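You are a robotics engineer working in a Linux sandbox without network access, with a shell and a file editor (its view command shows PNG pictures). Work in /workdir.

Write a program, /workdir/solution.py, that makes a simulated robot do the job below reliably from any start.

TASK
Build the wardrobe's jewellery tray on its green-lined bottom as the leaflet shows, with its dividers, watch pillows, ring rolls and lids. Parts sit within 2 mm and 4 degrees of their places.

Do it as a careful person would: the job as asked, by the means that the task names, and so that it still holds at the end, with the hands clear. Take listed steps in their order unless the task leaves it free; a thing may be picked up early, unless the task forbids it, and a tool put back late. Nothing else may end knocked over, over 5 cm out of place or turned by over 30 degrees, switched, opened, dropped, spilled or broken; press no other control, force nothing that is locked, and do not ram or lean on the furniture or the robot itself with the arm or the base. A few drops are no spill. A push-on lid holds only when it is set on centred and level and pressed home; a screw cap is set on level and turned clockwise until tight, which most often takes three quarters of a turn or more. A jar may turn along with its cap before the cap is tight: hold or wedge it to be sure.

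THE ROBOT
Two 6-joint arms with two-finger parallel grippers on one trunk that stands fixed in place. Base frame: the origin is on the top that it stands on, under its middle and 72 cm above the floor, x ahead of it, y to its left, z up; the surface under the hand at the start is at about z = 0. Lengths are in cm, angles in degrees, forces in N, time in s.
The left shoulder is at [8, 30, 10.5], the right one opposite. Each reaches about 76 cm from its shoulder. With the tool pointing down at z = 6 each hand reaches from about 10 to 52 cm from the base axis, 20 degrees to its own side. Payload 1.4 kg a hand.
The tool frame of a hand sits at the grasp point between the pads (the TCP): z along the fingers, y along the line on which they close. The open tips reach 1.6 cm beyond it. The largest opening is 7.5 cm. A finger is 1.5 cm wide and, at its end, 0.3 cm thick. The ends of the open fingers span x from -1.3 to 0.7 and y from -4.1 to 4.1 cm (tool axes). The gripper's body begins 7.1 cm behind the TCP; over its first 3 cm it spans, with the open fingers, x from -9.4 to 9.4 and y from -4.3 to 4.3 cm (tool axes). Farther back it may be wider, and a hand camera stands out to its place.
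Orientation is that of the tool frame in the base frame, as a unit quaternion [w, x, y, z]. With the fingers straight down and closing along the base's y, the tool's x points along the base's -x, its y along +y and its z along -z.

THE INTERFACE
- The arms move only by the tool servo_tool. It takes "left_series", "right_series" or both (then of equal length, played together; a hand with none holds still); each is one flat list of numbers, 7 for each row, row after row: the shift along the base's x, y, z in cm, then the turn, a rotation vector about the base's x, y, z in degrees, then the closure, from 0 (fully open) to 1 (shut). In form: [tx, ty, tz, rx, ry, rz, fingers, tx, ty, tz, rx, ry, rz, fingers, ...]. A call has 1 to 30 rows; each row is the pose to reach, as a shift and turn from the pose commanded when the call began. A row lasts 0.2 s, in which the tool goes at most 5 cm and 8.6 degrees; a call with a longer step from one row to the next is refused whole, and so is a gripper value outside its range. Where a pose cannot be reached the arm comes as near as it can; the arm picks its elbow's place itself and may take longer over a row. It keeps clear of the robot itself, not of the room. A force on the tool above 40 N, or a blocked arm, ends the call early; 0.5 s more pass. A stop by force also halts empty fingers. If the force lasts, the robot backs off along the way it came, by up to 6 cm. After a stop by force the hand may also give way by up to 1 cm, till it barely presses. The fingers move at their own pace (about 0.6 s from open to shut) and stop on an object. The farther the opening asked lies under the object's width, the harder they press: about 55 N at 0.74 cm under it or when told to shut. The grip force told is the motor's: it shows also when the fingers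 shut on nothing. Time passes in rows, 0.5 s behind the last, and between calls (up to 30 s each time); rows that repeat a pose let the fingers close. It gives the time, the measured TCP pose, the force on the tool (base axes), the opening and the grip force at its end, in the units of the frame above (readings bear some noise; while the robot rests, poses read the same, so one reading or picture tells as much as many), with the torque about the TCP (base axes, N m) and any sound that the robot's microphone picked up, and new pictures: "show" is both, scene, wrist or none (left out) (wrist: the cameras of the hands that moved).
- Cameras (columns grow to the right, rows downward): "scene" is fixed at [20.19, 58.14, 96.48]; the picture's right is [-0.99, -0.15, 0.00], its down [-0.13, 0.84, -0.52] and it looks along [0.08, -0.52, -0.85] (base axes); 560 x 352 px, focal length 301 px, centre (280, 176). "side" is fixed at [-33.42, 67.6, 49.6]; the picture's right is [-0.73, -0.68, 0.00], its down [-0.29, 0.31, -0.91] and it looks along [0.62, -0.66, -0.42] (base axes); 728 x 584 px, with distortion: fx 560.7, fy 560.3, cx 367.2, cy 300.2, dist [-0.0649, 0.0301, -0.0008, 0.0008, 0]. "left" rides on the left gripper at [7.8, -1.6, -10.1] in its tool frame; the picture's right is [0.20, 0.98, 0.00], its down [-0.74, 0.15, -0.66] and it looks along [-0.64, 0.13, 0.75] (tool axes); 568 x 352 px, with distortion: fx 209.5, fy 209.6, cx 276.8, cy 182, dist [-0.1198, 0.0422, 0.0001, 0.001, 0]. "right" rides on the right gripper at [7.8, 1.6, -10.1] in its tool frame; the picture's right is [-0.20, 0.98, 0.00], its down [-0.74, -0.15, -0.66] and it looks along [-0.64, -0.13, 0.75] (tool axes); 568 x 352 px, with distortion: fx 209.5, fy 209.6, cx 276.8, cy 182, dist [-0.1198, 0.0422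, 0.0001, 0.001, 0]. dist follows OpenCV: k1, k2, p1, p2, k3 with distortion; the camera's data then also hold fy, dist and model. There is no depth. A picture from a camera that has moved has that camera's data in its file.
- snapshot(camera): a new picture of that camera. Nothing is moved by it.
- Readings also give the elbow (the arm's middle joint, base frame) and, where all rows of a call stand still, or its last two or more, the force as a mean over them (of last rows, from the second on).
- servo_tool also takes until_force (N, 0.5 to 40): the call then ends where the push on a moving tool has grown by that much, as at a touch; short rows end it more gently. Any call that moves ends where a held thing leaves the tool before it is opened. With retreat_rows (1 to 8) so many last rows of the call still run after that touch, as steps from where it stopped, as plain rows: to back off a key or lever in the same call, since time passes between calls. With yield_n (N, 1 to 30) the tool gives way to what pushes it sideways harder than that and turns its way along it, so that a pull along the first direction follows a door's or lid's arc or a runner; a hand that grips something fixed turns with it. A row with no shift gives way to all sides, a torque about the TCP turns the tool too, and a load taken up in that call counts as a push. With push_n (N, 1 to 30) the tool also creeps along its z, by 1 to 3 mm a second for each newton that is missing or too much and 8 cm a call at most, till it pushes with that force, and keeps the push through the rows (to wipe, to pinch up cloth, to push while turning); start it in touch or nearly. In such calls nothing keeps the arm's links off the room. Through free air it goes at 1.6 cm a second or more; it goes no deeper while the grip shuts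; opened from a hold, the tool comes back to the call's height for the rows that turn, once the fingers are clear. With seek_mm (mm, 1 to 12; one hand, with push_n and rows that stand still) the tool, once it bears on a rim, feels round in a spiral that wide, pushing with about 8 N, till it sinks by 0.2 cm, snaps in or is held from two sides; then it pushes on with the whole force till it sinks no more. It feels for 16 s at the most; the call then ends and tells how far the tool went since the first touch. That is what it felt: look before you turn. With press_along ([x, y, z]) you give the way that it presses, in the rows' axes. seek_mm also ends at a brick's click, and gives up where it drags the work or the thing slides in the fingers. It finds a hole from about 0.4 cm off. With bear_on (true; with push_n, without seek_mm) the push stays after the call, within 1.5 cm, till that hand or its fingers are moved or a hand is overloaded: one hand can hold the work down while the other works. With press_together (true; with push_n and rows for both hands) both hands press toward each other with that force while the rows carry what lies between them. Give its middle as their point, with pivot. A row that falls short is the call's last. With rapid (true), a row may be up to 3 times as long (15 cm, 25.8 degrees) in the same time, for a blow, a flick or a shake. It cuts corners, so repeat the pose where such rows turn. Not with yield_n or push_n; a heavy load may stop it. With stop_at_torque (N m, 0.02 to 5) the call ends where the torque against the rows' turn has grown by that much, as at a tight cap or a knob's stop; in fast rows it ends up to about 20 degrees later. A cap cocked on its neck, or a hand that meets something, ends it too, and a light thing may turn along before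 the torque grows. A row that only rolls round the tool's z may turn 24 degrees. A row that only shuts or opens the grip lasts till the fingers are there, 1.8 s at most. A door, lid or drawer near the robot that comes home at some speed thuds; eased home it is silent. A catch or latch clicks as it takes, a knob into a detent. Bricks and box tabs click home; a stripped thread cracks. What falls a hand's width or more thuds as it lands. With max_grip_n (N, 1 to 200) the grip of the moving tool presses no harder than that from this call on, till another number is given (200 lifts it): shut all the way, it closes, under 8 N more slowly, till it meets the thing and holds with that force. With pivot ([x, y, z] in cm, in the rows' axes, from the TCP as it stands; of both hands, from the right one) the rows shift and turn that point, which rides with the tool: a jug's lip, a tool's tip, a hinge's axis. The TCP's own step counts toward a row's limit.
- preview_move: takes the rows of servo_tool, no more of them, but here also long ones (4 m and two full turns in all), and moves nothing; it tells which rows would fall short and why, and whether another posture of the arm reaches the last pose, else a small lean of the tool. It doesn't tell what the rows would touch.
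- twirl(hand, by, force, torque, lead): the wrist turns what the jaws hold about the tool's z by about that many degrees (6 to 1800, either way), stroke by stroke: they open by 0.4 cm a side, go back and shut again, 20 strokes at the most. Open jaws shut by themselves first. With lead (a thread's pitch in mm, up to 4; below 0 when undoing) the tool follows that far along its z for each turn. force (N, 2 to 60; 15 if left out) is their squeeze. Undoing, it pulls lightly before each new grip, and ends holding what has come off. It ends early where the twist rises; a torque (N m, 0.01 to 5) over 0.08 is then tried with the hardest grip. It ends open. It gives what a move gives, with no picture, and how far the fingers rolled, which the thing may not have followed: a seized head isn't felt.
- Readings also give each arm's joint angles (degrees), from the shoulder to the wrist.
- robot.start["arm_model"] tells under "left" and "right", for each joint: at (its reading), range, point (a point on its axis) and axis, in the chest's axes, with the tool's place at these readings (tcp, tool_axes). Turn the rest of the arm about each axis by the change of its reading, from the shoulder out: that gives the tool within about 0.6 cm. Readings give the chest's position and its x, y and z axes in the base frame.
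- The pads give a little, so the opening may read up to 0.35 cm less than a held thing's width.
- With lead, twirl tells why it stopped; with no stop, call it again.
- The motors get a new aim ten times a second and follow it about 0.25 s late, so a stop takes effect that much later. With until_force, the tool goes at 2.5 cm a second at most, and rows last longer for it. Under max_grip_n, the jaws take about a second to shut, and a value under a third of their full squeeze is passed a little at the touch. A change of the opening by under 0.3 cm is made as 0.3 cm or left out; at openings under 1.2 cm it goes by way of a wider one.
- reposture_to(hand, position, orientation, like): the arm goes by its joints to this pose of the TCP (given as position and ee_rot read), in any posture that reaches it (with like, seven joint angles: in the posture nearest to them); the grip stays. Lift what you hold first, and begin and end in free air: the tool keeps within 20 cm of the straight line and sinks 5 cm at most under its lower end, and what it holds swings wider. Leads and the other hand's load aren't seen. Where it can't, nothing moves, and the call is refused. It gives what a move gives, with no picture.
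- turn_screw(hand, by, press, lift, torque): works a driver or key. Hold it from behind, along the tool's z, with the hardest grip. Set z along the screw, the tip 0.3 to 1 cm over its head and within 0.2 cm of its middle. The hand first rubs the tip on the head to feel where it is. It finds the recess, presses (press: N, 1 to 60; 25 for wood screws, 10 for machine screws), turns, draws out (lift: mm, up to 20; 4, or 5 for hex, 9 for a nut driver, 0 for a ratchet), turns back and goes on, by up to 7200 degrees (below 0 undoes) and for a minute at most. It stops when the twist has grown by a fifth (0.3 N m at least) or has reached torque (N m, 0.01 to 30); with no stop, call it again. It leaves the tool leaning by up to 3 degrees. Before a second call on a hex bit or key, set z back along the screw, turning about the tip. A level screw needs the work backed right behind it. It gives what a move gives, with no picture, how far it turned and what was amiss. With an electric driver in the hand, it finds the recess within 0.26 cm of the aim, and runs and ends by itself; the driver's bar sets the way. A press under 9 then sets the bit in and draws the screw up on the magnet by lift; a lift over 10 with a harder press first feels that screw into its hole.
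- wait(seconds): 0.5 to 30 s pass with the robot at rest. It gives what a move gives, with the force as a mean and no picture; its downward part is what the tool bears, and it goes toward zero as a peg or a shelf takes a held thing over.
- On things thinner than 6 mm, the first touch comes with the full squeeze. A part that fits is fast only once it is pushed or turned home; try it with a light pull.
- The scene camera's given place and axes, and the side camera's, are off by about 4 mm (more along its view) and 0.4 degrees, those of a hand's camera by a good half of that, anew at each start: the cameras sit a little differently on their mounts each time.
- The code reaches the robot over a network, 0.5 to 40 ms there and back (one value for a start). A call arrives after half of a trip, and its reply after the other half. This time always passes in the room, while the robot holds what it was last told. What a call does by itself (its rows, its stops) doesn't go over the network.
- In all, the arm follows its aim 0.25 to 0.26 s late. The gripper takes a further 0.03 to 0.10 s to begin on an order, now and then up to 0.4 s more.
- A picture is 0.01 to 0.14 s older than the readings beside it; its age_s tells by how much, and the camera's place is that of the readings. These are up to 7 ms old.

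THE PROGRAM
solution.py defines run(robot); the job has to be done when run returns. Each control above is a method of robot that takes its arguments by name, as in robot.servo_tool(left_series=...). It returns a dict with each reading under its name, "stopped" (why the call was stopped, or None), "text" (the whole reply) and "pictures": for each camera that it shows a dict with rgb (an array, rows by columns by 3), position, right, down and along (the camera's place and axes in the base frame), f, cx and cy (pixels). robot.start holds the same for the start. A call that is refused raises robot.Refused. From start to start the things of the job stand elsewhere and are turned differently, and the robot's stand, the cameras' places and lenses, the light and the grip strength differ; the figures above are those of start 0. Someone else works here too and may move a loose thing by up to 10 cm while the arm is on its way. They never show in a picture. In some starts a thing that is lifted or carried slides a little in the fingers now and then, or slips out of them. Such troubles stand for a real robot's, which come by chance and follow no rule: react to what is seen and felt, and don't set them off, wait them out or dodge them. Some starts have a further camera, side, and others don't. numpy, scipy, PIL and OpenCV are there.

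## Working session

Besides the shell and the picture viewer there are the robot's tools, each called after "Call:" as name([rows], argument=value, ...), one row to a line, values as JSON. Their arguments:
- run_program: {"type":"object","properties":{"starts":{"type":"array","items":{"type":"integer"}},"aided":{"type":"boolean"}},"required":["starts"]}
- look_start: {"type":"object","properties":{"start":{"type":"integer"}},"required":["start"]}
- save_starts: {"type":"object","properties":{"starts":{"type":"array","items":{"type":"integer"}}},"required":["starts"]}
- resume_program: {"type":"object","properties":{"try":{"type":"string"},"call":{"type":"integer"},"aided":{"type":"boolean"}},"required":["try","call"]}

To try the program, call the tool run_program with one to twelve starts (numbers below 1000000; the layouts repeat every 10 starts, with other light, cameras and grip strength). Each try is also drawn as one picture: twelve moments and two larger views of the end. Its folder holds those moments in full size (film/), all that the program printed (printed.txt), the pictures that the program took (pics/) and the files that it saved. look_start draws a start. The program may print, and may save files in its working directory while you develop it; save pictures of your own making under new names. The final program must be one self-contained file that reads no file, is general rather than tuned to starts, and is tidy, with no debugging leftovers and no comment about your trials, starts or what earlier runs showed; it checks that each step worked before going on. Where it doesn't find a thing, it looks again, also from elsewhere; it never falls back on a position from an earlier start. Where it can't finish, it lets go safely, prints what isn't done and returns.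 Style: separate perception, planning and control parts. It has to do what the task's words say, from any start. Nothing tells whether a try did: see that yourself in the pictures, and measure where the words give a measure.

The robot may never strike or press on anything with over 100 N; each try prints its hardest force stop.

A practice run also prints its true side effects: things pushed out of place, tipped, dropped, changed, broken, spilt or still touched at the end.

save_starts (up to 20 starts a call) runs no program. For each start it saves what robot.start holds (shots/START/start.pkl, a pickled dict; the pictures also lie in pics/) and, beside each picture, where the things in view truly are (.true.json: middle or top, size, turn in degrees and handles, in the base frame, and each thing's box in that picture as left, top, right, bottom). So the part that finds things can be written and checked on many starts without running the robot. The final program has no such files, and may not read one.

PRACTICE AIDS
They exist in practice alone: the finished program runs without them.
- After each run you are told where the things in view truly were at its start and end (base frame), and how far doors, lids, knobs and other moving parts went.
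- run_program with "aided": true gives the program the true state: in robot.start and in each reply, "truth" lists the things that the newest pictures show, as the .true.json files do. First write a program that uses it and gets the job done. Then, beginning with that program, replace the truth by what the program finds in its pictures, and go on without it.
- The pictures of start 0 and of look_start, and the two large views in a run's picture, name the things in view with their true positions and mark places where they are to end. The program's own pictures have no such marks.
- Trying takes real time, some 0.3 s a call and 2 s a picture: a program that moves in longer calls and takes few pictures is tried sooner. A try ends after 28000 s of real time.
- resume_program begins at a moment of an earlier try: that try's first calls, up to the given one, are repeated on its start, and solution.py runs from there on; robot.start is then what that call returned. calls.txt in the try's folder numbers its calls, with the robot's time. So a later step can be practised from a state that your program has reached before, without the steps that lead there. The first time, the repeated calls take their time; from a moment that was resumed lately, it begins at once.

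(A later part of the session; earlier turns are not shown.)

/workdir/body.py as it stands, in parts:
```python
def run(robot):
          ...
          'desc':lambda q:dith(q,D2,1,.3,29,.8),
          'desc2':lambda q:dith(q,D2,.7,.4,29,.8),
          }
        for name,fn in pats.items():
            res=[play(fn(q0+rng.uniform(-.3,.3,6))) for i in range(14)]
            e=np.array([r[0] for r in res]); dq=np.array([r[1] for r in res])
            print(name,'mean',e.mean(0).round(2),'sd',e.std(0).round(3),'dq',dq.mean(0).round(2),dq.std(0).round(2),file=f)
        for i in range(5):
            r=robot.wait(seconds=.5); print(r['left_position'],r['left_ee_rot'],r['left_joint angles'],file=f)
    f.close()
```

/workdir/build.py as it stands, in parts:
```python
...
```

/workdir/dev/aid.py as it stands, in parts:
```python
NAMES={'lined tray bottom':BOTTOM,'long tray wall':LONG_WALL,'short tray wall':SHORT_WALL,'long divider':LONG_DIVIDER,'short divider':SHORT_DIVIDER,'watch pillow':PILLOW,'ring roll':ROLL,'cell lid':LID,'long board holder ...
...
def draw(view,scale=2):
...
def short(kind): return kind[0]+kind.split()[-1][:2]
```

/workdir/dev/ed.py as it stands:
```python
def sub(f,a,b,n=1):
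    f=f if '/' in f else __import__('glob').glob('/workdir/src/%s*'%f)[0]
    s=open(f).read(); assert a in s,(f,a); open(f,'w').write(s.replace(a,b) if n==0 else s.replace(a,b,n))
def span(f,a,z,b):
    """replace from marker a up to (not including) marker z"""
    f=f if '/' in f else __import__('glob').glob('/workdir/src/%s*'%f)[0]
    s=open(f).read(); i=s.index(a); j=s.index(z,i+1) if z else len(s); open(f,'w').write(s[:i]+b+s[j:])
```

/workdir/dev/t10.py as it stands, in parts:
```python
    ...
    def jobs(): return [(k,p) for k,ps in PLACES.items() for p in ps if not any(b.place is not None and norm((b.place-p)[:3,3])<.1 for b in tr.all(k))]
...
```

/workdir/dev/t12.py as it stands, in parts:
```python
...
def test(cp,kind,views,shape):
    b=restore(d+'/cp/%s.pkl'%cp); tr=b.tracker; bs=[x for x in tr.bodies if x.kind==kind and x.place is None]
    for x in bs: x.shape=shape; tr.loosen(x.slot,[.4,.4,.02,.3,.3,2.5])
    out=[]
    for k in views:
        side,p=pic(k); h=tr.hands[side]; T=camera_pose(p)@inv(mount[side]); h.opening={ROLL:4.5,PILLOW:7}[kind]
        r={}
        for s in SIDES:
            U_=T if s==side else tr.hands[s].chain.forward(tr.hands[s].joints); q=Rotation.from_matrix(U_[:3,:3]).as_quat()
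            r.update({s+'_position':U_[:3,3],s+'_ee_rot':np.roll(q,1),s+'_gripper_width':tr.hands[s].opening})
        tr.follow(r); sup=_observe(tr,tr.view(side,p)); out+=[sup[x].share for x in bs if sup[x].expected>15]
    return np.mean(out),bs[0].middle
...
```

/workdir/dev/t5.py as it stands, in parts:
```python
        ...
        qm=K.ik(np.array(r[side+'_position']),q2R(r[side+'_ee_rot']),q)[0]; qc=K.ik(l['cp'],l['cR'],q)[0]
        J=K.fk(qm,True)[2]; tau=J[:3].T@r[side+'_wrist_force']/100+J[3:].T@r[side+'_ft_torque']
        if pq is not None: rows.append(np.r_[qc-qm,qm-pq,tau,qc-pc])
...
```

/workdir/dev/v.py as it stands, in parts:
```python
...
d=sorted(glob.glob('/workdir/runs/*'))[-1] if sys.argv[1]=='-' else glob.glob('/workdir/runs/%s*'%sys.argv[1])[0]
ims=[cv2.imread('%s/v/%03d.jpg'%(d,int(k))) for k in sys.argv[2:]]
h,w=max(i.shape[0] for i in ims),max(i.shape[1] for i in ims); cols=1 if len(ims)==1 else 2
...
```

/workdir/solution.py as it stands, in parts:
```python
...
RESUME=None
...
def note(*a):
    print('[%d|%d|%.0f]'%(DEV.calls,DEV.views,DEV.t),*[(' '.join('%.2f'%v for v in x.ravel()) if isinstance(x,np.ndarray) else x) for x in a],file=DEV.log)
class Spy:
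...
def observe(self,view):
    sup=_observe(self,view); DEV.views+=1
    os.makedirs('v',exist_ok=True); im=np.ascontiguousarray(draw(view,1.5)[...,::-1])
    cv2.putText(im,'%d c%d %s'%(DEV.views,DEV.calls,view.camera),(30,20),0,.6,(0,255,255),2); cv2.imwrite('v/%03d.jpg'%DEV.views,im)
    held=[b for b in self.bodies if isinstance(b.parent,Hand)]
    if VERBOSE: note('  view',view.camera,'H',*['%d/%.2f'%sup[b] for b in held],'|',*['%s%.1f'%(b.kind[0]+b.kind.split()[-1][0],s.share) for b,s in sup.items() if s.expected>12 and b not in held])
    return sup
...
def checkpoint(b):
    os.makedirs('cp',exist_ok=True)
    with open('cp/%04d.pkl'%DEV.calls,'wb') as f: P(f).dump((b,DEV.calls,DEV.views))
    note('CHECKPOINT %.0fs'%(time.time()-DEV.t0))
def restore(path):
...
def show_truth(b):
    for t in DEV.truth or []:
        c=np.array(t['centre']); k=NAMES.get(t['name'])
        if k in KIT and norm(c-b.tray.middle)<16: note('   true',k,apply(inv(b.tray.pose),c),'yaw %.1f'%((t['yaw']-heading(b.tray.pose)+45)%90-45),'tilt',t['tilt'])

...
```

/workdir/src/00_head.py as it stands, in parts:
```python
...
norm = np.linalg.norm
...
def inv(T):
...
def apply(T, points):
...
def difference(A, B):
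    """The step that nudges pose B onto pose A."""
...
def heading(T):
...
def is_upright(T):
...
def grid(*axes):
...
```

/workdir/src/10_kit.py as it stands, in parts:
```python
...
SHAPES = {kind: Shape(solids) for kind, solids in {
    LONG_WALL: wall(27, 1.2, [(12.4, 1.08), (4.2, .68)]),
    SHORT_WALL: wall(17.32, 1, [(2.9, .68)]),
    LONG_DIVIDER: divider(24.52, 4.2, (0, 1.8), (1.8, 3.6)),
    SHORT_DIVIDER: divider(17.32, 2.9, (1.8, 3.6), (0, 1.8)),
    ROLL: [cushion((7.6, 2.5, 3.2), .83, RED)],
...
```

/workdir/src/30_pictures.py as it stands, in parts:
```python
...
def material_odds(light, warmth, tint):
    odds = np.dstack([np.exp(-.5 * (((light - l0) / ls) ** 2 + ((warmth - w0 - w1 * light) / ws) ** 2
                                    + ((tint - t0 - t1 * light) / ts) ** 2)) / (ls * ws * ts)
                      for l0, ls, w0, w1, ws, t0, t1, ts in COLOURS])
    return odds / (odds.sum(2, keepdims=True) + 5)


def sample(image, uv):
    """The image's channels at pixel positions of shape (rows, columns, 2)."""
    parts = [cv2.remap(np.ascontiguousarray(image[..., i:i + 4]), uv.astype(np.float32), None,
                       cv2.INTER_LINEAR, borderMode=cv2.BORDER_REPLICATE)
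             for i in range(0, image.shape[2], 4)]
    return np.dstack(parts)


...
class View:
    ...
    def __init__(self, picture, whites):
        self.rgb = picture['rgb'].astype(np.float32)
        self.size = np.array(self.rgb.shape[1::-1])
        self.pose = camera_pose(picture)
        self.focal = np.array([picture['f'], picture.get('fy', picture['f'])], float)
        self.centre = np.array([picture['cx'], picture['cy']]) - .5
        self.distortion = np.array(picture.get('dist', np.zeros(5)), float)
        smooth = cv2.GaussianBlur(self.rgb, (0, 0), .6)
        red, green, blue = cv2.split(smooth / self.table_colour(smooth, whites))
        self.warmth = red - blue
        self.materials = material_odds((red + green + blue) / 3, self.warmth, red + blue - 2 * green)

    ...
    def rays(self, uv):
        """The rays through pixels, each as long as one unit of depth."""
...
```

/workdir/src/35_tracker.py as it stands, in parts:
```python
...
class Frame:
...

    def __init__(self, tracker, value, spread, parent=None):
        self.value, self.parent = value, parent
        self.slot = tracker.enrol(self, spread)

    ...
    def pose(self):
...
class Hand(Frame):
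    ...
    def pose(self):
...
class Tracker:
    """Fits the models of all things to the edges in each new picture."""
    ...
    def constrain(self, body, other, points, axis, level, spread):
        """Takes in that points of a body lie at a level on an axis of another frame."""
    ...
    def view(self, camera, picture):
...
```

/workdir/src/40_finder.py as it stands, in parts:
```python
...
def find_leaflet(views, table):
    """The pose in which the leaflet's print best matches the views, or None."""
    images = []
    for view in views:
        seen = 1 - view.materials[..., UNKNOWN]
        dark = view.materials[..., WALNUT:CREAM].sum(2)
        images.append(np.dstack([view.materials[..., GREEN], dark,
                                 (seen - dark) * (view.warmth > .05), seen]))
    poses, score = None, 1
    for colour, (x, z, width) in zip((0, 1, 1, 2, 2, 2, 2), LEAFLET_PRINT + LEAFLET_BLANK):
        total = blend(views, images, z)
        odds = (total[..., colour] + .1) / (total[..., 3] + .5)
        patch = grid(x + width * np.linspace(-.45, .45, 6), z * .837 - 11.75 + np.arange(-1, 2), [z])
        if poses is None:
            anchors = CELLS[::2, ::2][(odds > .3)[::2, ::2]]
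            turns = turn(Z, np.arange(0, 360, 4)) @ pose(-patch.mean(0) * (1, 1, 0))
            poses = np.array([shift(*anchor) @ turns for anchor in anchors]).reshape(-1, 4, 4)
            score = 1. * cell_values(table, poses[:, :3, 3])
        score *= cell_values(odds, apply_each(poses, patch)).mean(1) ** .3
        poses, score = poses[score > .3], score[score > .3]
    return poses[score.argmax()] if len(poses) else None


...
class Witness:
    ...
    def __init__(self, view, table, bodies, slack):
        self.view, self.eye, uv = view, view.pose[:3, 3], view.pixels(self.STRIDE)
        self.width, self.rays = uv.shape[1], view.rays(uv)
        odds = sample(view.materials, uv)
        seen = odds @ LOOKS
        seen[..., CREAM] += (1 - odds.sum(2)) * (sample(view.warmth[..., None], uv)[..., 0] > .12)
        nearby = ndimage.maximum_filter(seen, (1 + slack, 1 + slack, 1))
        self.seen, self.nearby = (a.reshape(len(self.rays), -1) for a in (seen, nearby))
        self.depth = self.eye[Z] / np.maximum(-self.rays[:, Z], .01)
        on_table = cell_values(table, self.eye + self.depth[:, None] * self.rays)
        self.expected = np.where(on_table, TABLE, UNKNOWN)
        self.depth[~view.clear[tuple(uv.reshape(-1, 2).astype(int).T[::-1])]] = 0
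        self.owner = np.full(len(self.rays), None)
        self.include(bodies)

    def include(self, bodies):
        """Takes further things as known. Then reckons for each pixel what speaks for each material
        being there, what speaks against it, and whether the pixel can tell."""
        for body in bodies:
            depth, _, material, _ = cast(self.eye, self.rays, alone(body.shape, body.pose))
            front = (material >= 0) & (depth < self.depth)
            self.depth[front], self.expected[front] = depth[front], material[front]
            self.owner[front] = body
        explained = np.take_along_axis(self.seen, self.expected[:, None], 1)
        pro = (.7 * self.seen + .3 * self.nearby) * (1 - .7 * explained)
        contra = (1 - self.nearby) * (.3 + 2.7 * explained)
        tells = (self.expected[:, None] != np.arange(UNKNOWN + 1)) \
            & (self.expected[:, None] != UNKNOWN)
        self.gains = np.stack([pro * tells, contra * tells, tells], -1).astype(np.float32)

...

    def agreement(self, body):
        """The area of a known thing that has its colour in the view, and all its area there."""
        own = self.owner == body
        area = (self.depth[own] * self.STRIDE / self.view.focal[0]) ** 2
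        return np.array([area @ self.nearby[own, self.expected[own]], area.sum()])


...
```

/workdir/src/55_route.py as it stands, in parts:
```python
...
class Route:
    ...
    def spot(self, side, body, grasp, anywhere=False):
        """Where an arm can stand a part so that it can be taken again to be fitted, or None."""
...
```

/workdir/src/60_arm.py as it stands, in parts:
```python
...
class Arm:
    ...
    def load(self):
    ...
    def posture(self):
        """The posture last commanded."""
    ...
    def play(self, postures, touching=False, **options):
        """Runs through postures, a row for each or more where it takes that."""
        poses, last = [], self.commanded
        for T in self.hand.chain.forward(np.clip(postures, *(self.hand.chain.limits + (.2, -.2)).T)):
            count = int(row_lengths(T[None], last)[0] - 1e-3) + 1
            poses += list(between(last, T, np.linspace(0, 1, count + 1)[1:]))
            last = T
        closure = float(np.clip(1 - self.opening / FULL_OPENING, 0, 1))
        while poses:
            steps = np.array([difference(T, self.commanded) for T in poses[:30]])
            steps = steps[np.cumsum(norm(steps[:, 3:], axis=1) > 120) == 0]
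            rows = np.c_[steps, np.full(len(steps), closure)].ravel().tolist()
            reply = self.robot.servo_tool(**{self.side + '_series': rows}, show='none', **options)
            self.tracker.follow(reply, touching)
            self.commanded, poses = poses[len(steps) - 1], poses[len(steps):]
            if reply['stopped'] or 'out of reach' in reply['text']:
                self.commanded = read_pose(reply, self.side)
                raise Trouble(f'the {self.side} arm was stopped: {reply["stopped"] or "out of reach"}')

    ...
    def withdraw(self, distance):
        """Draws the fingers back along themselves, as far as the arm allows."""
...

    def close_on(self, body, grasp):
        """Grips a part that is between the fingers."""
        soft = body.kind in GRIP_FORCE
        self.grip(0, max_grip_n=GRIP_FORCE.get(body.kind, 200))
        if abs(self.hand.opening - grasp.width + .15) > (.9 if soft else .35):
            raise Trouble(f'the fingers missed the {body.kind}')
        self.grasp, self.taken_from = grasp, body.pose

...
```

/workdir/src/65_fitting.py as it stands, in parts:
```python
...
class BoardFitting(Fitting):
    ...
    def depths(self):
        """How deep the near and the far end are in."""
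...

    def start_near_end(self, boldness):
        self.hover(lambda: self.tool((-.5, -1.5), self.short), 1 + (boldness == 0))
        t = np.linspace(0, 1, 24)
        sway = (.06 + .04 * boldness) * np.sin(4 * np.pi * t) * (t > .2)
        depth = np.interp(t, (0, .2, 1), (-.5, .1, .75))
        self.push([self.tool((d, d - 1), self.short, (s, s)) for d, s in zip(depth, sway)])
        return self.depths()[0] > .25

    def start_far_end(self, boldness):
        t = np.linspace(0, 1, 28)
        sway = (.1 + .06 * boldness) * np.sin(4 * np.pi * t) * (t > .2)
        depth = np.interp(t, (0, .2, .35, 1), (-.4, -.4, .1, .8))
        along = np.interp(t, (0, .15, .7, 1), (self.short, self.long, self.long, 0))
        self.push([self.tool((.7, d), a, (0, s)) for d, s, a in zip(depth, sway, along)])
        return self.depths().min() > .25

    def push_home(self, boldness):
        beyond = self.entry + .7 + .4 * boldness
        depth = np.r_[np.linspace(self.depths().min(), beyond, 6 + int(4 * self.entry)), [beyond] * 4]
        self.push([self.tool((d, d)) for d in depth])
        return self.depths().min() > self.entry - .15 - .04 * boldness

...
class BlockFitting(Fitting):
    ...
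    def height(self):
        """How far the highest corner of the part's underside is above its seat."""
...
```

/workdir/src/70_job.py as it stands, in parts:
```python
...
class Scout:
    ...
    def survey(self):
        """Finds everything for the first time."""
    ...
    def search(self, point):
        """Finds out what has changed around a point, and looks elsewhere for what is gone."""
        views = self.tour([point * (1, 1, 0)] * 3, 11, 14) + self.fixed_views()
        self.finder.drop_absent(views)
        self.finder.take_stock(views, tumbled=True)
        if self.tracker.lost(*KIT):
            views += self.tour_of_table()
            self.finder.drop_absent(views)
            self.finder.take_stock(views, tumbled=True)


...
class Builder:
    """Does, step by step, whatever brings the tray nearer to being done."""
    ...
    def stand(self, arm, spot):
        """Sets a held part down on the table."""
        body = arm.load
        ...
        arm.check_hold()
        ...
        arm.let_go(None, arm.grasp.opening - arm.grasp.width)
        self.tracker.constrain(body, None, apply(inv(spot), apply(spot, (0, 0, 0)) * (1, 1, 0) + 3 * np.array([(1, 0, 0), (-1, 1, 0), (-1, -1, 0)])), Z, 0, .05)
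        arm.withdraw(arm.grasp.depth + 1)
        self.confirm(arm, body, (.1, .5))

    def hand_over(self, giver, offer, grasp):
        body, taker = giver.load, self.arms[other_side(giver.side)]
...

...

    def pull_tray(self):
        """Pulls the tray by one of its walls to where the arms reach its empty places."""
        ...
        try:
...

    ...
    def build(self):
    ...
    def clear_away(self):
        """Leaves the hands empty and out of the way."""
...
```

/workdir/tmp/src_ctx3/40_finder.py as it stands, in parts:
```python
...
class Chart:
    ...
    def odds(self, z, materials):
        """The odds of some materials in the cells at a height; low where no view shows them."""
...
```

```bash
cd /workdir && python - <<'E'
exec(open('dev/ed.py').read())
span('70','        self.tracker.constrain(body, None, apply(inv(spot)','        arm.withdraw(arm.grasp.depth','''        feet = apply(inv(spot), spot[:3, 3] * (1, 1, 0) + grid((-2, 2), (-2, 2), (0,)))
        self.tracker.constrain(body, None, feet, Z, 0, .1)
''')
E
cat > dev/hooks.py <<'E'

# ---- development hooks
import pickle, time, os, sys, traceback
np.set_printoptions(linewidth=200,precision=2,suppress=True)
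DEV=SimpleNamespace(calls=0,t=0,log=open('log.txt','w',buffering=1),views=0,t0=time.time(),truth=None,rec=[],last=None,builder=None)
def note(*a):
    print('[%d|%d|%.0f]'%(DEV.calls,DEV.views,DEV.t),*[(' '.join('%.2f'%v for v in x.ravel()) if isinstance(x,np.ndarray) else '%.2f'%x if isinstance(x,float) else x) for x in a],file=DEV.log)
class Spy:
    def __init__(s,r): s.r=r; s.start=r.start; s.Refused=r.Refused
    def __getattr__(s,n):
        f=getattr(s.r,n)
        def g(**k):
            DEV.calls+=1; rep=f(**k); DEV.t=rep.get('t',DEV.t)
            if 't' in rep and 'left_position' in rep: DEV.last=rep
            if rep.get('truth'): DEV.truth=rep['truth']
            if rep.get('stopped') or any(w in rep['text'] for w in ('out of reach','thud','sound','heard')): note('REPLY',rep.get('stopped'),'|',*[l[:160] for l in rep['text'].split('\n') if any(w in l for w in ('out of reach','thud','sound','heard'))])
            return rep
        return g
def wrap(cls,name,before=None,after=None):
    f=getattr(cls,name)
    def g(s,*a,**k):
        if before: before(s,*a,**k)
        r=f(s,*a,**k)
        if after: after(s,r,*a,**k)
        return r
    setattr(cls,name,g)
def truth_error(b):
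    c=[(norm(np.array(t['centre'])-b.middle),t) for t in DEV.truth or [] if NAMES.get(t['name'])==b.kind]
    if not c: return '-'
    d,t=min(c,key=lambda x:x[0]); return 'T(%.1f %.1f %.1f tilt %s)'%(*(np.array(t['centre'])-b.middle),t['tilt'])
def viewed(tr,view,camera,picture):
    DEV.views+=1; view.number=DEV.views; view.raw=camera,picture,view.stance
wrap(Tracker,'view',after=viewed)
def save_view(view):
    os.makedirs('v',exist_ok=True); im=np.ascontiguousarray(draw(view,1.5)[...,::-1])
    cv2.putText(im,'%d c%d %s'%(view.number,DEV.calls,view.camera),(30,20),0,.6,(0,255,255),2); cv2.imwrite('v/%03d.jpg'%view.number,im,[1,80])
def observed(tr,sup,view):
    DEV.rec.append(sup); save_view(view)
wrap(Tracker,'observe',after=observed)
def refitting(tr,view,body,amounts): DEV.rec=[]; DEV.was=body.value
def refitted(tr,sup,view,body,amounts):
    d=difference(body.value,DEV.was)
    note('  view',view.camera,short(body.kind),'H' if body.is_held else '',*['%d/%.2f,%d/%.2f'%s[body] for s in DEV.rec],'moved %.2f %.1f'%(norm(d[:3]),norm(d[3:])),truth_error(body),'|',*['%s%.1f'%(short(b.kind),s.share) for b,s in sup.items() if s.expected>12 and b is not body and s.share<.6])
wrap(Tracker,'refit',refitting,refitted)
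class P(pickle.Pickler):
    def persistent_id(s,o):
        if isinstance(o,Spy): return 'robot'
        if isinstance(o,Shape): return next((k for k,v in SHAPES.items() if v is o),None)
        if isinstance(o,type) and globals().get(o.__name__) is o and o.__module__==Tracker.__module__: return 'class:'+o.__name__
class U(pickle.Unpickler):
    def persistent_load(s,k): return DEV.robot if k=='robot' else globals()[k[6:]] if k.startswith('class:') else SHAPES[k]
def dump(name,thing):
    os.makedirs('cp',exist_ok=True)
    with open('cp/%s.pkl'%name,'wb') as f: P(f).dump(thing)
def checkpoint(b):
    dump('%04d'%DEV.calls,(b,DEV.calls,DEV.views)); note('CHECKPOINT %.0fs'%(time.time()-DEV.t0))
def restore(path):
    b,DEV.calls,DEV.views=U(open(path,'rb')).load(); return b
def show_truth(b):
    tray=b.tracker.tray
    for t in DEV.truth or []:
        c=np.array(t['centre']); k=NAMES.get(t['name'])
        if k in KIT and norm(c-tray.middle)<16: note('   true',k,apply(inv(tray.pose),c),'yaw %.1f'%((t['yaw']-heading(tray.pose)+45)%90-45),'tilt',t['tilt'])
def stock(tr): return ['%s%s(%.0f,%.0f,%.1f)%s'%('' if b.known else 'LOST:',short(b.kind),*b.middle,'' if is_upright(b.pose) else '~') for b in tr.stock if b.place is None]
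wrap(Builder,'step',checkpoint)
wrap(Builder,'recover',lambda s:(checkpoint(s),note('RECOVER')),lambda s,r:note('FOUND',*stock(s.tracker)))
wrap(Scout,'survey',after=lambda s,r:note('FOUND',*stock(s.tracker)))
wrap(Builder,'take',lambda s,side,body,g:note('TAKE',body.kind,side,body.middle,g.use,'tilt %d'%np.degrees(np.arccos(-(body.pose@g.pose)[2,2])),'at',g.pose[:3,3]))
wrap(Builder,'stand',lambda s,arm,spot:note('STAND',spot[:3,3],heading(spot)))
wrap(Builder,'hand_over',lambda s,arm,offer,g:note('PASS',offer[:3,3],g.use))
wrap(Builder,'pull_tray',lambda s:note('PULL',s.tracker.tray.middle),lambda s,r:note('PULLED',s.tracker.tray.middle,heading(s.tracker.tray.pose)))
wrap(Arm,'close_on',after=lambda s,r,b,g:note('  gripped',s.hand.opening))
for _n in ('start_near_end','start_far_end','push_home'): wrap(BoardFitting,_n,after=lambda s,r,k,_n=_n:note(' ',_n,k,s.depths(),'ok' if r else 'AGAIN'))
wrap(BlockFitting,'lower',after=lambda s,r,k:note('  lower',k,s.height(),'ok' if r else 'AGAIN'))
wrap(Fitting,'finish',after=lambda s,r:note('PLACED',s.body.kind,difference(s.body.value,s.seat)))
wrap(Trouble,'__init__',lambda s,*a:note('TROUBLE',*a))
wrap(Finder,'drop_absent',lambda s,views:dump('search%04d_%d'%(DEV.calls,len(views)),(s,[v.raw for v in views],DEV.truth)),lambda s,r,views:note('  agreement',*['%s%s%.2f/%d'%('' if b.known else 'LOST:',short(b.kind),b.agreement[0]/(b.agreement[1]+1e-9),b.agreement[1]) for b in s.tracker.stock if hasattr(b,'agreement')]))
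def led(s,r,poses,touching=True):
    if VERBOSE: note('    lead',len(poses),'T' if touching else '','dq',s.hand.joints-s.posture(),'q',*s.hand.joints.round().astype(int),'F',*np.round(DEV.last[s.side+'_wrist_force']).astype(int),'w',s.hand.opening)
wrap(Arm,'lead',after=led)
E
cat > dev/run_full.py <<'E'
VERBOSE=True
def run(robot):
    DEV.robot=robot=Spy(robot)
    try:
        if RESUME: b=restore(RESUME)
        else: b=Builder(robot); b.scout.survey()
        b.build(); b.clear_away()
        undone=[k for k,_ in b.jobs()]; print('undone',undone,'troubles',b.troubles); note('UNDONE',*undone)
    except Exception: note('CRASH',traceback.format_exc()[-1200:]); print('CRASH')
    note('END %.0fs'%(time.time()-DEV.t0))
E
python build.py run_full
```

```text
(no output)
```

Call:
run_program(starts=[50,51,52,53,54,55,56,57,58,59], aided=true)

```text
start 50: the simulator could not run this start; take another

start 51: the simulator could not run this start; take another

start 52: the simulator could not run this start; take another

start 53: the simulator could not run this start; take another

start 54: the simulator could not run this start; take another

start 55: the program did not end by itself; ended at 42 s after 21 calls; force stops 0; side effects: none; picture: runs/012_start55/film.png
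truly, at the start (base frame, cm): lined tray bottom middle [31.9, 22.5, 1.2], turned -91.0 degrees; long tray wall middle [22.3, 54.4, 3.2], turned -87.0 degrees; short tray wall middle [36.0, -2.6, 3.2], turned 154.0 degrees; long divider middle [31.2, 54.9, 2.7], turned -87.0 degrees; short divider middle [32.0, -10.7, 2.7], turned -26.0 degrees; watch pillow middle [56.2, 55.5, 1.9], turned -123.0 degrees; ring roll middle [16.1, 16.5, 1.6], turned -71.0 degrees; cell lid middle [54.0, 25.8, 1.3], turned 145.0 degrees; long tray wall middle [5.8, 53.2, 2.3], turned 45.0 degrees; short tray wall middle [34.0, -6.6, 3.2], turned -26.0 degrees; long divider middle [35.7, 55.1, 2.7], turned -87.0 degrees; short divider middle [30.1, -14.7, 2.7], turned -26.0 degrees; watch pillow middle [53.5, 35.9, 1.9], turned -76.0 degrees; ring roll middle [21.2, -26.4, 1.6], turned 171.0 degrees; cell lid middle [41.5, -28.6, 1.3], turned 71.0 degrees; short board holder middle [33.0, -8.6, 1.1], turned -116.0 degrees
truly, at the end (base frame, cm): lined tray bottom middle [31.9, 22.5, 1.2], turned -91.0 degrees; long tray wall middle [22.3, 54.4, 3.2], turned -87.0 degrees; short tray wall middle [36.0, -2.6, 3.2], turned 154.0 degrees; long divider middle [31.2, 54.9, 2.7], turned -87.0 degrees; short divider middle [32.0, -10.7, 2.7], turned -26.0 degrees; watch pillow middle [56.2, 55.5, 1.9], turned -123.0 degrees; ring roll middle [16.1, 16.5, 1.6], turned -71.0 degrees; cell lid middle [54.0, 25.8, 1.3], turned 145.0 degrees; long tray wall middle [5.8, 53.2, 2.3], turned 45.0 degrees; short tray wall middle [34.0, -6.6, 3.2], turned -26.0 degrees; long divider middle [35.7, 55.1, 2.7], turned -87.0 degrees; short divider middle [30.1, -14.7, 2.7], turned -26.0 degrees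; watch pillow middle [53.5, 35.9, 1.9], turned -76.0 degrees; ring roll middle [21.2, -26.4, 1.6], turned 171.0 degrees; cell lid middle [41.5, -28.6, 1.3], turned 71.0 degrees; long board holder middle [29.0, 54.7, 1.1], turned -87.0 degrees

start 56: the simulator could not run this start; take another

start 57: the simulator could not run this start; take another

start 58: the simulator could not run this start; take another

start 59: the simulator could not run this start; take another
```

```bash
cd /workdir; ls runs | tail -12; free -m; nproc; cat /sys/fs/cgroup/memory.max /sys/fs/cgroup/memory.peak /sys/fs/cgroup/memory.events 2>/dev/null; ls runs/012_start55; tail -5 runs/012_start55/printed.txt runs/012_start55/log.txt; df -h /workdir /tmp | cat; ps aux --sort=-rss | head -5 | cut -c1-200
```

```text
011_start48
011_start49
012_start50
012_start51
012_start52
012_start53
012_start54
012_start55
012_start56
012_start57
012_start58
012_start59
               total        used        free      shared  buff/cache   available
Mem:            3984         341        3679          13         174        3642
Swap:              0           0           0
2
calls.txt
film
film.png
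log.txt
pics
printed.txt
solution.py
Filesystem      Size  Used Avail Use% Mounted on
/dev/vda        252G  2.3G   79G   3% /
/dev/vda        252G  2.3G   79G   3% /
USER       PID %CPU %MEM    VSZ   RSS TTY      STAT START   TIME COMMAND
root         1  0.3  0.3  65672 13704 ?        S<Ll Dec28   0:35 /process_api --firecracker-init --addr 0.0.0.0:2024 --max-ws-buffer-size 32768 --block-local-connections --log-vsock-port 5002 --contro
agent     8700  0.0  0.1   7112  4236 ?        R    02:41   0:00 ps aux --sort=-rss
agent      432  0.0  0.0   6132  3380 ?        Ss   Dec28   0:00 bash /dev/fd/3tail: option used in invalid context -- 5
```

```bash
cd /workdir && python - <<'E'
exec(open('dev/ed.py').read())
sub('30','return odds / (odds.sum(2, keepdims=True) + 5)','return (odds / (odds.sum(2, keepdims=True) + 5)).astype(np.float16)')
sub('30','''    parts = [cv2.remap(np.ascontiguousarray(image[..., i:i + 4]), uv.astype(np.float32), None,
                       cv2.INTER_LINEAR, borderMode=cv2.BORDER_REPLICATE)''','''    parts = [cv2.remap(np.ascontiguousarray(image[..., i:i + 4], np.float32), uv.astype(np.float32),
                       None, cv2.INTER_LINEAR, borderMode=cv2.BORDER_REPLICATE)''')
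sub('30',"self.rgb = picture['rgb'].astype(np.float32)","self.rgb = picture['rgb']")
sub('30',"cv2.GaussianBlur(self.rgb, (0, 0), .6)","cv2.GaussianBlur(self.rgb.astype(np.float32), (0, 0), .6)")
sub('30','''        self.warmth = red - blue
        self.materials = material_odds((red + green + blue) / 3, self.warmth, red + blue - 2 * green)''','''        self.warmth = (red - blue).astype(np.float16)
        self.materials = material_odds((red + green + blue) / 3, red - blue, red + blue - 2 * green)''')
sub('40',"self.width, self.rays = uv.shape[1], view.rays(uv)","self.width, self.rays = uv.shape[1], view.rays(uv).astype(np.float32)")
sub('40',"(a.reshape(len(self.rays), -1) for a in (seen, nearby))","(np.float16(a).reshape(len(self.rays), -1) for a in (seen, nearby))")
sub('40',"tells], -1).astype(np.float32)","tells], -1).astype(np.float16)")
sub('40',"""    poses, score = None, 1
""","""    poses, score = None, 1
""")
E
time python dev/t21.py; cat > dev/mon.sh <<'E'
while true; do echo $(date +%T) $(free -m | awk '/Mem/{print "used",$3,"avail",$7}') $(ps -eo rss,pcpu,comm --sort=-rss | head -8 | tail -7 | awk '{printf "%d/%d%%:%s ",$1/1024,$2,$3}'); sleep 20; done
E
nohup setsid bash dev/mon.sh > tmp/mon.txt 2>&1 &
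```

```text
import 85 MB peak 84 now
data 127 MB peak 114 now
views 192 MB peak 193 now
glance 256 MB peak 222 now
viewpoint 256 MB peak 222 now
first 303 MB peak 258 now
stock 306 MB peak 262 now
real	1m2.533s
user	1m10.775s
sys	0m0.298s
```

```bash
cd /workdir && python build.py run_full
```

```text
(no output)
```

Call:
run_program(starts=[50,52,54,55,56], aided=true)

```text
start 50: the program ran to its end; ended at 1987 s after 1142 calls; force stops 0; side effects: none; picture: runs/013_start50/film.png
truly, at the start (base frame, cm): lined tray bottom middle [24.9, -1.6, 1.2], turned -160.0 degrees; long tray wall middle [22.2, 34.3, 3.2], turned -83.0 degrees; short tray wall middle [27.6, -24.2, 3.2], turned -179.0 degrees; long divider middle [31.1, 35.4, 2.7], turned -83.0 degrees; short divider middle [27.7, -33.2, 2.7], turned 1.0 degrees; watch pillow middle [55.3, 31.2, 1.9], turned -100.0 degrees; ring roll middle [29.1, -53.5, 1.6], turned -97.0 degrees; cell lid middle [42.7, -24.0, 1.3], turned -95.0 degrees; long tray wall middle [26.6, 34.9, 3.2], turned 97.0 degrees; short tray wall middle [27.6, -28.7, 3.2], turned 1.0 degrees; long divider middle [35.6, 36.0, 2.7], turned -83.0 degrees; short divider middle [27.7, -37.7, 2.7], turned 1.0 degrees; watch pillow middle [53.1, 7.4, 1.9], turned 46.0 degrees; ring roll middle [34.7, -51.8, 1.6], turned -85.0 degrees; cell lid middle [41.3, -45.9, 1.3], turned 100.0 degrees; long board holder middle [28.9, 35.1, 1.1], turned -83.0 degrees
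truly, at the end (base frame, cm): lined tray bottom middle [24.9, -1.6, 1.2], turned -160.0 degrees; long tray wall middle [21.8, 6.8, 3.5], turned -160.0 degrees; short tray wall middle [6.1, 55.2, 2.3], turned 8.0 degrees; long divider middle [31.1, 35.4, 2.7], turned -83.0 degrees; short divider middle [27.7, -33.2, 2.7], turned 1.0 degrees; watch pillow middle [55.3, 31.2, 1.9], turned -100.0 degrees; ring roll middle [29.1, -53.5, 1.6], turned -97.0 degrees; cell lid middle [42.7, -24.0, 1.3], turned -95.0 degrees; long tray wall middle [28.0, -9.9, 3.5], turned 21.0 degrees; short tray wall middle [19.3, -54.0, 2.3], turned -65.0 degrees; long divider middle [35.6, 36.0, 2.7], turned -83.0 degrees; short divider middle [27.7, -37.7, 2.7], turned 1.0 degrees; watch pillow middle [53.1, 7.4, 1.9], turned 46.0 degrees; ring roll middle [34.7, -51.8, 1.6], turned -85.0 degrees; cell lid middle [41.3, -45.9, 1.3], turned 100.0 degrees; long board holder middle [28.9, 35.1, 1.1], turned -83.0 degrees
Trouble: the short wall does not sit in its place.
Trouble: the short wall does not sit in its place.
undone ['short wall', 'short wall', 'long divider', 'long divider', 'short divider', 'short divider', 'ring roll', 'ring roll', 'watch pillow', 'watch pillow', 'lid', 'lid'] troubles 2

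start 52: the program ran to its end; ended at 2367 s after 1246 calls; force stops 0; side effects: none; picture: runs/013_start52/film.png
truly, at the start (base frame, cm): lined tray bottom middle [31.7, 13.2, 1.2], turned -93.0 degrees; long tray wall middle [15.1, 46.5, 2.3], turned -77.0 degrees; short tray wall middle [26.5, -7.1, 3.2], turned 180.0 degrees; long divider middle [36.6, 50.1, 2.7], turned -89.0 degrees; short divider middle [26.5, -16.1, 2.7], turned 0.0 degrees; watch pillow middle [62.9, 34.3, 1.9], turned 74.0 degrees; ring roll middle [12.5, 10.3, 1.6], turned -11.0 degrees; cell lid middle [55.6, 21.5, 1.3], turned -67.0 degrees; long tray wall middle [32.1, 50.0, 3.2], turned 91.0 degrees; short tray wall middle [26.5, -11.6, 3.2], turned 0.0 degrees; long divider middle [41.1, 50.2, 2.7], turned -89.0 degrees; short divider middle [26.5, -20.6, 2.7], turned 0.0 degrees; watch pillow middle [47.8, 32.7, 1.9], turned -19.0 degrees; ring roll middle [20.8, -29.8, 1.6], turned -95.0 degrees; cell lid middle [57.0, 9.9, 1.3], turned 91.0 degrees; long board holder middle [34.4, 50.0, 1.1], turned -89.0 degrees
truly, at the end (base frame, cm): lined tray bottom middle [31.7, 13.2, 1.2], turned -93.0 degrees; long tray wall middle [40.6, 12.7, 3.5], turned 87.0 degrees; short tray wall middle [32.5, 25.6, 3.5], turned 177.0 degrees; long divider middle [28.8, 13.4, 3.0], turned 86.0 degrees; short divider middle [14.3, 58.5, 1.8], turned -69.0 degrees; watch pillow middle [62.9, 34.3, 1.9], turned 74.0 degrees; ring roll middle [12.5, 10.3, 1.6], turned -11.0 degrees; cell lid middle [55.6, 21.5, 1.3], turned -67.0 degrees; long tray wall middle [22.8, 13.8, 3.5], turned -94.0 degrees; short tray wall middle [30.9, 0.8, 3.5], turned -4.0 degrees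; long divider middle [34.6, 13.0, 3.0], turned 86.0 degrees; short divider middle [33.0, -43.4, 1.8], turned 167.0 degrees; watch pillow middle [47.8, 32.7, 1.9], turned -19.0 degrees; ring roll middle [20.8, -29.8, 1.6], turned -95.0 degrees; cell lid middle [57.0, 9.9, 1.3], turned 91.0 degrees; long board holder middle [34.4, 50.0, 1.1], turned -89.0 degrees
Trouble: the short divider does not go in.
Trouble: the short divider does not sit in its place.
undone ['short divider', 'short divider', 'ring roll', 'ring roll', 'watch pillow', 'watch pillow', 'lid', 'lid'] troubles 2

start 54: the program ran to its end; ended at 2490 s after 1015 calls; force stops 0; side effects: none; picture: runs/013_start54/film.png
truly, at the start (base frame, cm): lined tray bottom middle [48.2, 24.6, 1.2], turned -169.0 degrees; long tray wall middle [14.0, 55.0, 3.2], turned -85.0 degrees; short tray wall middle [30.7, 2.2, 3.2], turned 176.0 degrees; long divider middle [23.0, 55.7, 2.7], turned -85.0 degrees; short divider middle [30.0, -6.7, 2.7], turned -4.0 degrees; watch pillow middle [37.9, 64.1, 1.9], turned 127.0 degrees; ring roll middle [28.4, -19.5, 1.6], turned 148.0 degrees; cell lid middle [14.1, 1.4, 1.3], turned 105.0 degrees; long tray wall middle [18.5, 55.3, 3.2], turned 95.0 degrees; short tray wall middle [30.3, -2.2, 3.2], turned -4.0 degrees; long divider middle [27.5, 56.1, 2.7], turned -85.0 degrees; short divider middle [29.7, -11.2, 2.7], turned -4.0 degrees; watch pillow middle [15.2, 19.8, 1.9], turned 97.0 degrees; ring roll middle [31.5, -27.4, 1.6], turned 20.0 degrees; cell lid middle [42.8, -10.1, 1.3], turned -93.0 degrees; leaflet middle [59.9, -10.0, 11.8], turned -90.0 degrees
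truly, at the end (base frame, cm): lined tray bottom middle [42.6, 23.1, 1.2], turned -170.0 degrees; long tray wall middle [41.1, 31.9, 3.5], turned -170.0 degrees; short tray wall middle [54.8, 25.3, 3.5], turned 100.0 degrees; long divider middle [42.1, 26.0, 3.0], turned -170.0 degrees; short divider middle [38.5, 22.3, 3.0], turned -80.0 degrees; watch pillow middle [37.9, 64.1, 1.9], turned 127.0 degrees; ring roll middle [42.5, 24.4, 2.8], turned -170.0 degrees; cell lid middle [14.1, 1.4, 1.3], turned 105.0 degrees; long tray wall middle [44.2, 14.3, 3.5], turned 10.0 degrees; short tray wall middle [30.4, 20.9, 3.5], turned -80.0 degrees; long divider middle [43.1, 20.3, 3.0], turned -170.0 degrees; short divider middle [46.8, 23.9, 3.0], turned -80.0 degrees; watch pillow middle [15.2, 19.8, 1.9], turned 97.0 degrees; ring roll middle [42.9, 21.8, 2.8], turned 11.0 degrees; cell lid middle [42.8, -10.1, 1.3], turned -93.0 degrees; long board holder middle [20.7, 55.5, 1.1], turned -85.0 degrees
truly, parts that move: brown sample box right lid wing turns from 90 (shut) to 0 (open) degrees: 0 at the start, 0 to 0 on the way, 0 at the end
Trouble: the long wall is not where it was.
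Trouble: the left arm was stopped: stopped in row 11 (left hand): the held thing left the tool; the commanded pose is now the measured one.
Trouble: the ring roll does not sit in its place.
Trouble: a bottom is missing.
Trouble: a bottom is missing.
Trouble: a bottom is missing.
Trouble: a bottom is missing.
Trouble: a bottom is missing.
Trouble: a bottom is missing.
Trouble: a bottom is missing.
Trouble: a bottom is missing.
Trouble: a bottom is missing.
Trouble: a bottom is missing.
Trouble: a bottom is missing.
Trouble: a bottom is missing.
Trouble: a bottom is missing.
Trouble: a bottom is missing.
Trouble: a bottom is missing.
Trouble: no ring roll is within reach.
Trouble: a bottom is missing.
Trouble: no ring roll is within reach.
Trouble: no ring roll is within reach.
Trouble: no ring roll is within reach.
Trouble: no ring roll is within reach.
Trouble: a bottom is missing.
Trouble: a bottom is missing.
undone ['long wall', 'long wall', 'short wall', 'short wall', 'long divider', 'long divider', 'short divider', 'short divider', 'ring roll', 'ring roll', 'watch pillow', 'watch pillow', 'lid', 'lid'] troubles 26

start 55: the program ran to its end; ended at 1888 s after 905 calls; force stops 0; side effects: none; picture: runs/013_start55/film.png
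truly, at the start (base frame, cm): lined tray bottom middle [31.9, 22.5, 1.2], turned -91.0 degrees; long tray wall middle [22.3, 54.4, 3.2], turned -87.0 degrees; short tray wall middle [36.0, -2.6, 3.2], turned 154.0 degrees; long divider middle [31.2, 54.9, 2.7], turned -87.0 degrees; short divider middle [32.0, -10.7, 2.7], turned -26.0 degrees; watch pillow middle [56.2, 55.5, 1.9], turned -123.0 degrees; ring roll middle [16.1, 16.5, 1.6], turned -71.0 degrees; cell lid middle [54.0, 25.8, 1.3], turned 145.0 degrees; long tray wall middle [5.8, 53.2, 2.3], turned 45.0 degrees; short tray wall middle [34.0, -6.6, 3.2], turned -26.0 degrees; long divider middle [35.7, 55.1, 2.7], turned -87.0 degrees; short divider middle [30.1, -14.7, 2.7], turned -26.0 degrees; watch pillow middle [53.5, 35.9, 1.9], turned -76.0 degrees; ring roll middle [21.2, -26.4, 1.6], turned 171.0 degrees; cell lid middle [41.5, -28.6, 1.3], turned 71.0 degrees; short board holder middle [33.0, -8.6, 1.1], turned -116.0 degrees
truly, at the end (base frame, cm): lined tray bottom middle [32.0, 22.5, 1.2], turned -91.0 degrees; long tray wall middle [40.9, 22.3, 3.5], turned 89.0 degrees; short tray wall middle [32.2, 34.9, 3.5], turned 179.0 degrees; long divider middle [31.6, 54.9, 2.7], turned -89.0 degrees; short divider middle [32.0, -10.7, 2.7], turned -26.0 degrees; watch pillow middle [56.2, 55.5, 1.9], turned -123.0 degrees; ring roll middle [16.1, 16.5, 1.6], turned -71.0 degrees; cell lid middle [54.0, 25.8, 1.3], turned 145.0 degrees; long tray wall middle [23.1, 22.7, 3.5], turned -91.0 degrees; short tray wall middle [31.7, 10.1, 3.5], turned -1.0 degrees; long divider middle [34.9, 22.5, 3.0], turned 89.0 degrees; short divider middle [30.1, -14.7, 2.7], turned -26.0 degrees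; watch pillow middle [53.5, 35.9, 1.9], turned -76.0 degrees; ring roll middle [21.2, -26.4, 1.6], turned 171.0 degrees; cell lid middle [41.5, -28.6, 1.3], turned 71.0 degrees; long board holder middle [29.3, 54.9, 1.1], turned -89.0 degrees
Trouble: a long wall is missing.
Trouble: the long wall does not go in.
Trouble: the left arm was stopped: out of reach.
Trouble: the long divider is not where it was.
Trouble: the long divider is not where it was.
Trouble: the long divider is not where it was.
Trouble: the long divider has shifted in the fingers.
Trouble: the long divider is not where it was.
Trouble: the long divider is not where it was.
Trouble: the long divider is not where it was.
Trouble: the long divider is not where it was.
Trouble: the long divider is not where it was.
Trouble: the long divider is not where it was.
Trouble: the long divider is not where it was.
Trouble: the long divider is not where it was.
Trouble: the long divider is not where it was.
Trouble: the long divider is not where it was.
Trouble: the long divider is not where it was.
Trouble: the long divider is not where it was.
Trouble: the long divider is not where it was.
Trouble: the long divider is not where it was.
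Trouble: the long divider is not where it was.
Trouble: the long divider is not where it was.
Trouble: the long divider is not where it was.
Trouble: the long divider is not where it was.
Trouble: the long divider is not where it was.
undone ['long divider', 'short divider', 'short divider', 'ring roll', 'ring roll', 'watch pillow', 'watch pillow', 'lid', 'lid'] troubles 26

start 56: the program ran to its end; ended at 92 s after 31 calls; force stops 0; side effects: jewel wall1 is still touched; picture: runs/013_start56/film.png
truly, at the start (base frame, cm): lined tray bottom middle [33.1, 22.5, 1.2], turned -90.0 degrees; long tray wall middle [4.0, 63.7, 0.6], turned -107.0 degrees; short tray wall middle [18.2, -0.2, 3.2], turned -162.0 degrees; long divider middle [17.1, 53.4, 2.7], turned -113.0 degrees; short divider middle [20.9, -8.8, 2.7], turned 18.0 degrees; watch pillow middle [51.7, 55.1, 1.9], turned 94.0 degrees; ring roll middle [7.6, 14.4, 1.6], turned -151.0 degrees; cell lid middle [44.7, 2.5, 1.3], turned -92.0 degrees; long tray wall middle [13.0, 55.2, 3.2], turned 67.0 degrees; short tray wall middle [19.6, -4.5, 3.2], turned 18.0 degrees; long divider middle [21.3, 51.7, 2.7], turned -113.0 degrees; short divider middle [22.3, -13.1, 2.7], turned 18.0 degrees; watch pillow middle [49.8, 42.2, 1.9], turned 2.0 degrees; ring roll middle [40.4, -23.4, 1.6], turned -69.0 degrees; cell lid middle [36.0, -8.7, 1.3], turned -77.0 degrees; short board holder middle [20.2, -6.7, 1.1], turned -72.0 degrees
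truly, at the end (base frame, cm): lined tray bottom middle [33.1, 22.5, 1.2], turned -90.0 degrees; long tray wall middle [4.1, 63.4, 6.8], turned -107.0 degrees; short tray wall middle [18.2, -0.2, 3.2], turned -162.0 degrees; long divider middle [17.1, 53.4, 2.7], turned -113.0 degrees; short divider middle [20.9, -8.8, 2.7], turned 18.0 degrees; watch pillow middle [51.7, 55.1, 1.9], turned 94.0 degrees; ring roll middle [7.6, 14.4, 1.6], turned -151.0 degrees; cell lid middle [44.7, 2.5, 1.3], turned -92.0 degrees; long tray wall middle [13.0, 55.2, 3.2], turned 67.0 degrees; short tray wall middle [19.6, -4.5, 3.2], turned 18.0 degrees; long divider middle [21.3, 51.7, 2.7], turned -113.0 degrees; short divider middle [22.3, -13.1, 2.7], turned 18.0 degrees; watch pillow middle [49.8, 42.2, 1.9], turned 2.0 degrees; ring roll middle [40.4, -23.4, 1.6], turned -69.0 degrees; cell lid middle [36.0, -8.7, 1.3], turned -77.0 degrees; long board holder middle [15.1, 54.3, 1.1], turned -113.0 degrees
CRASH
```

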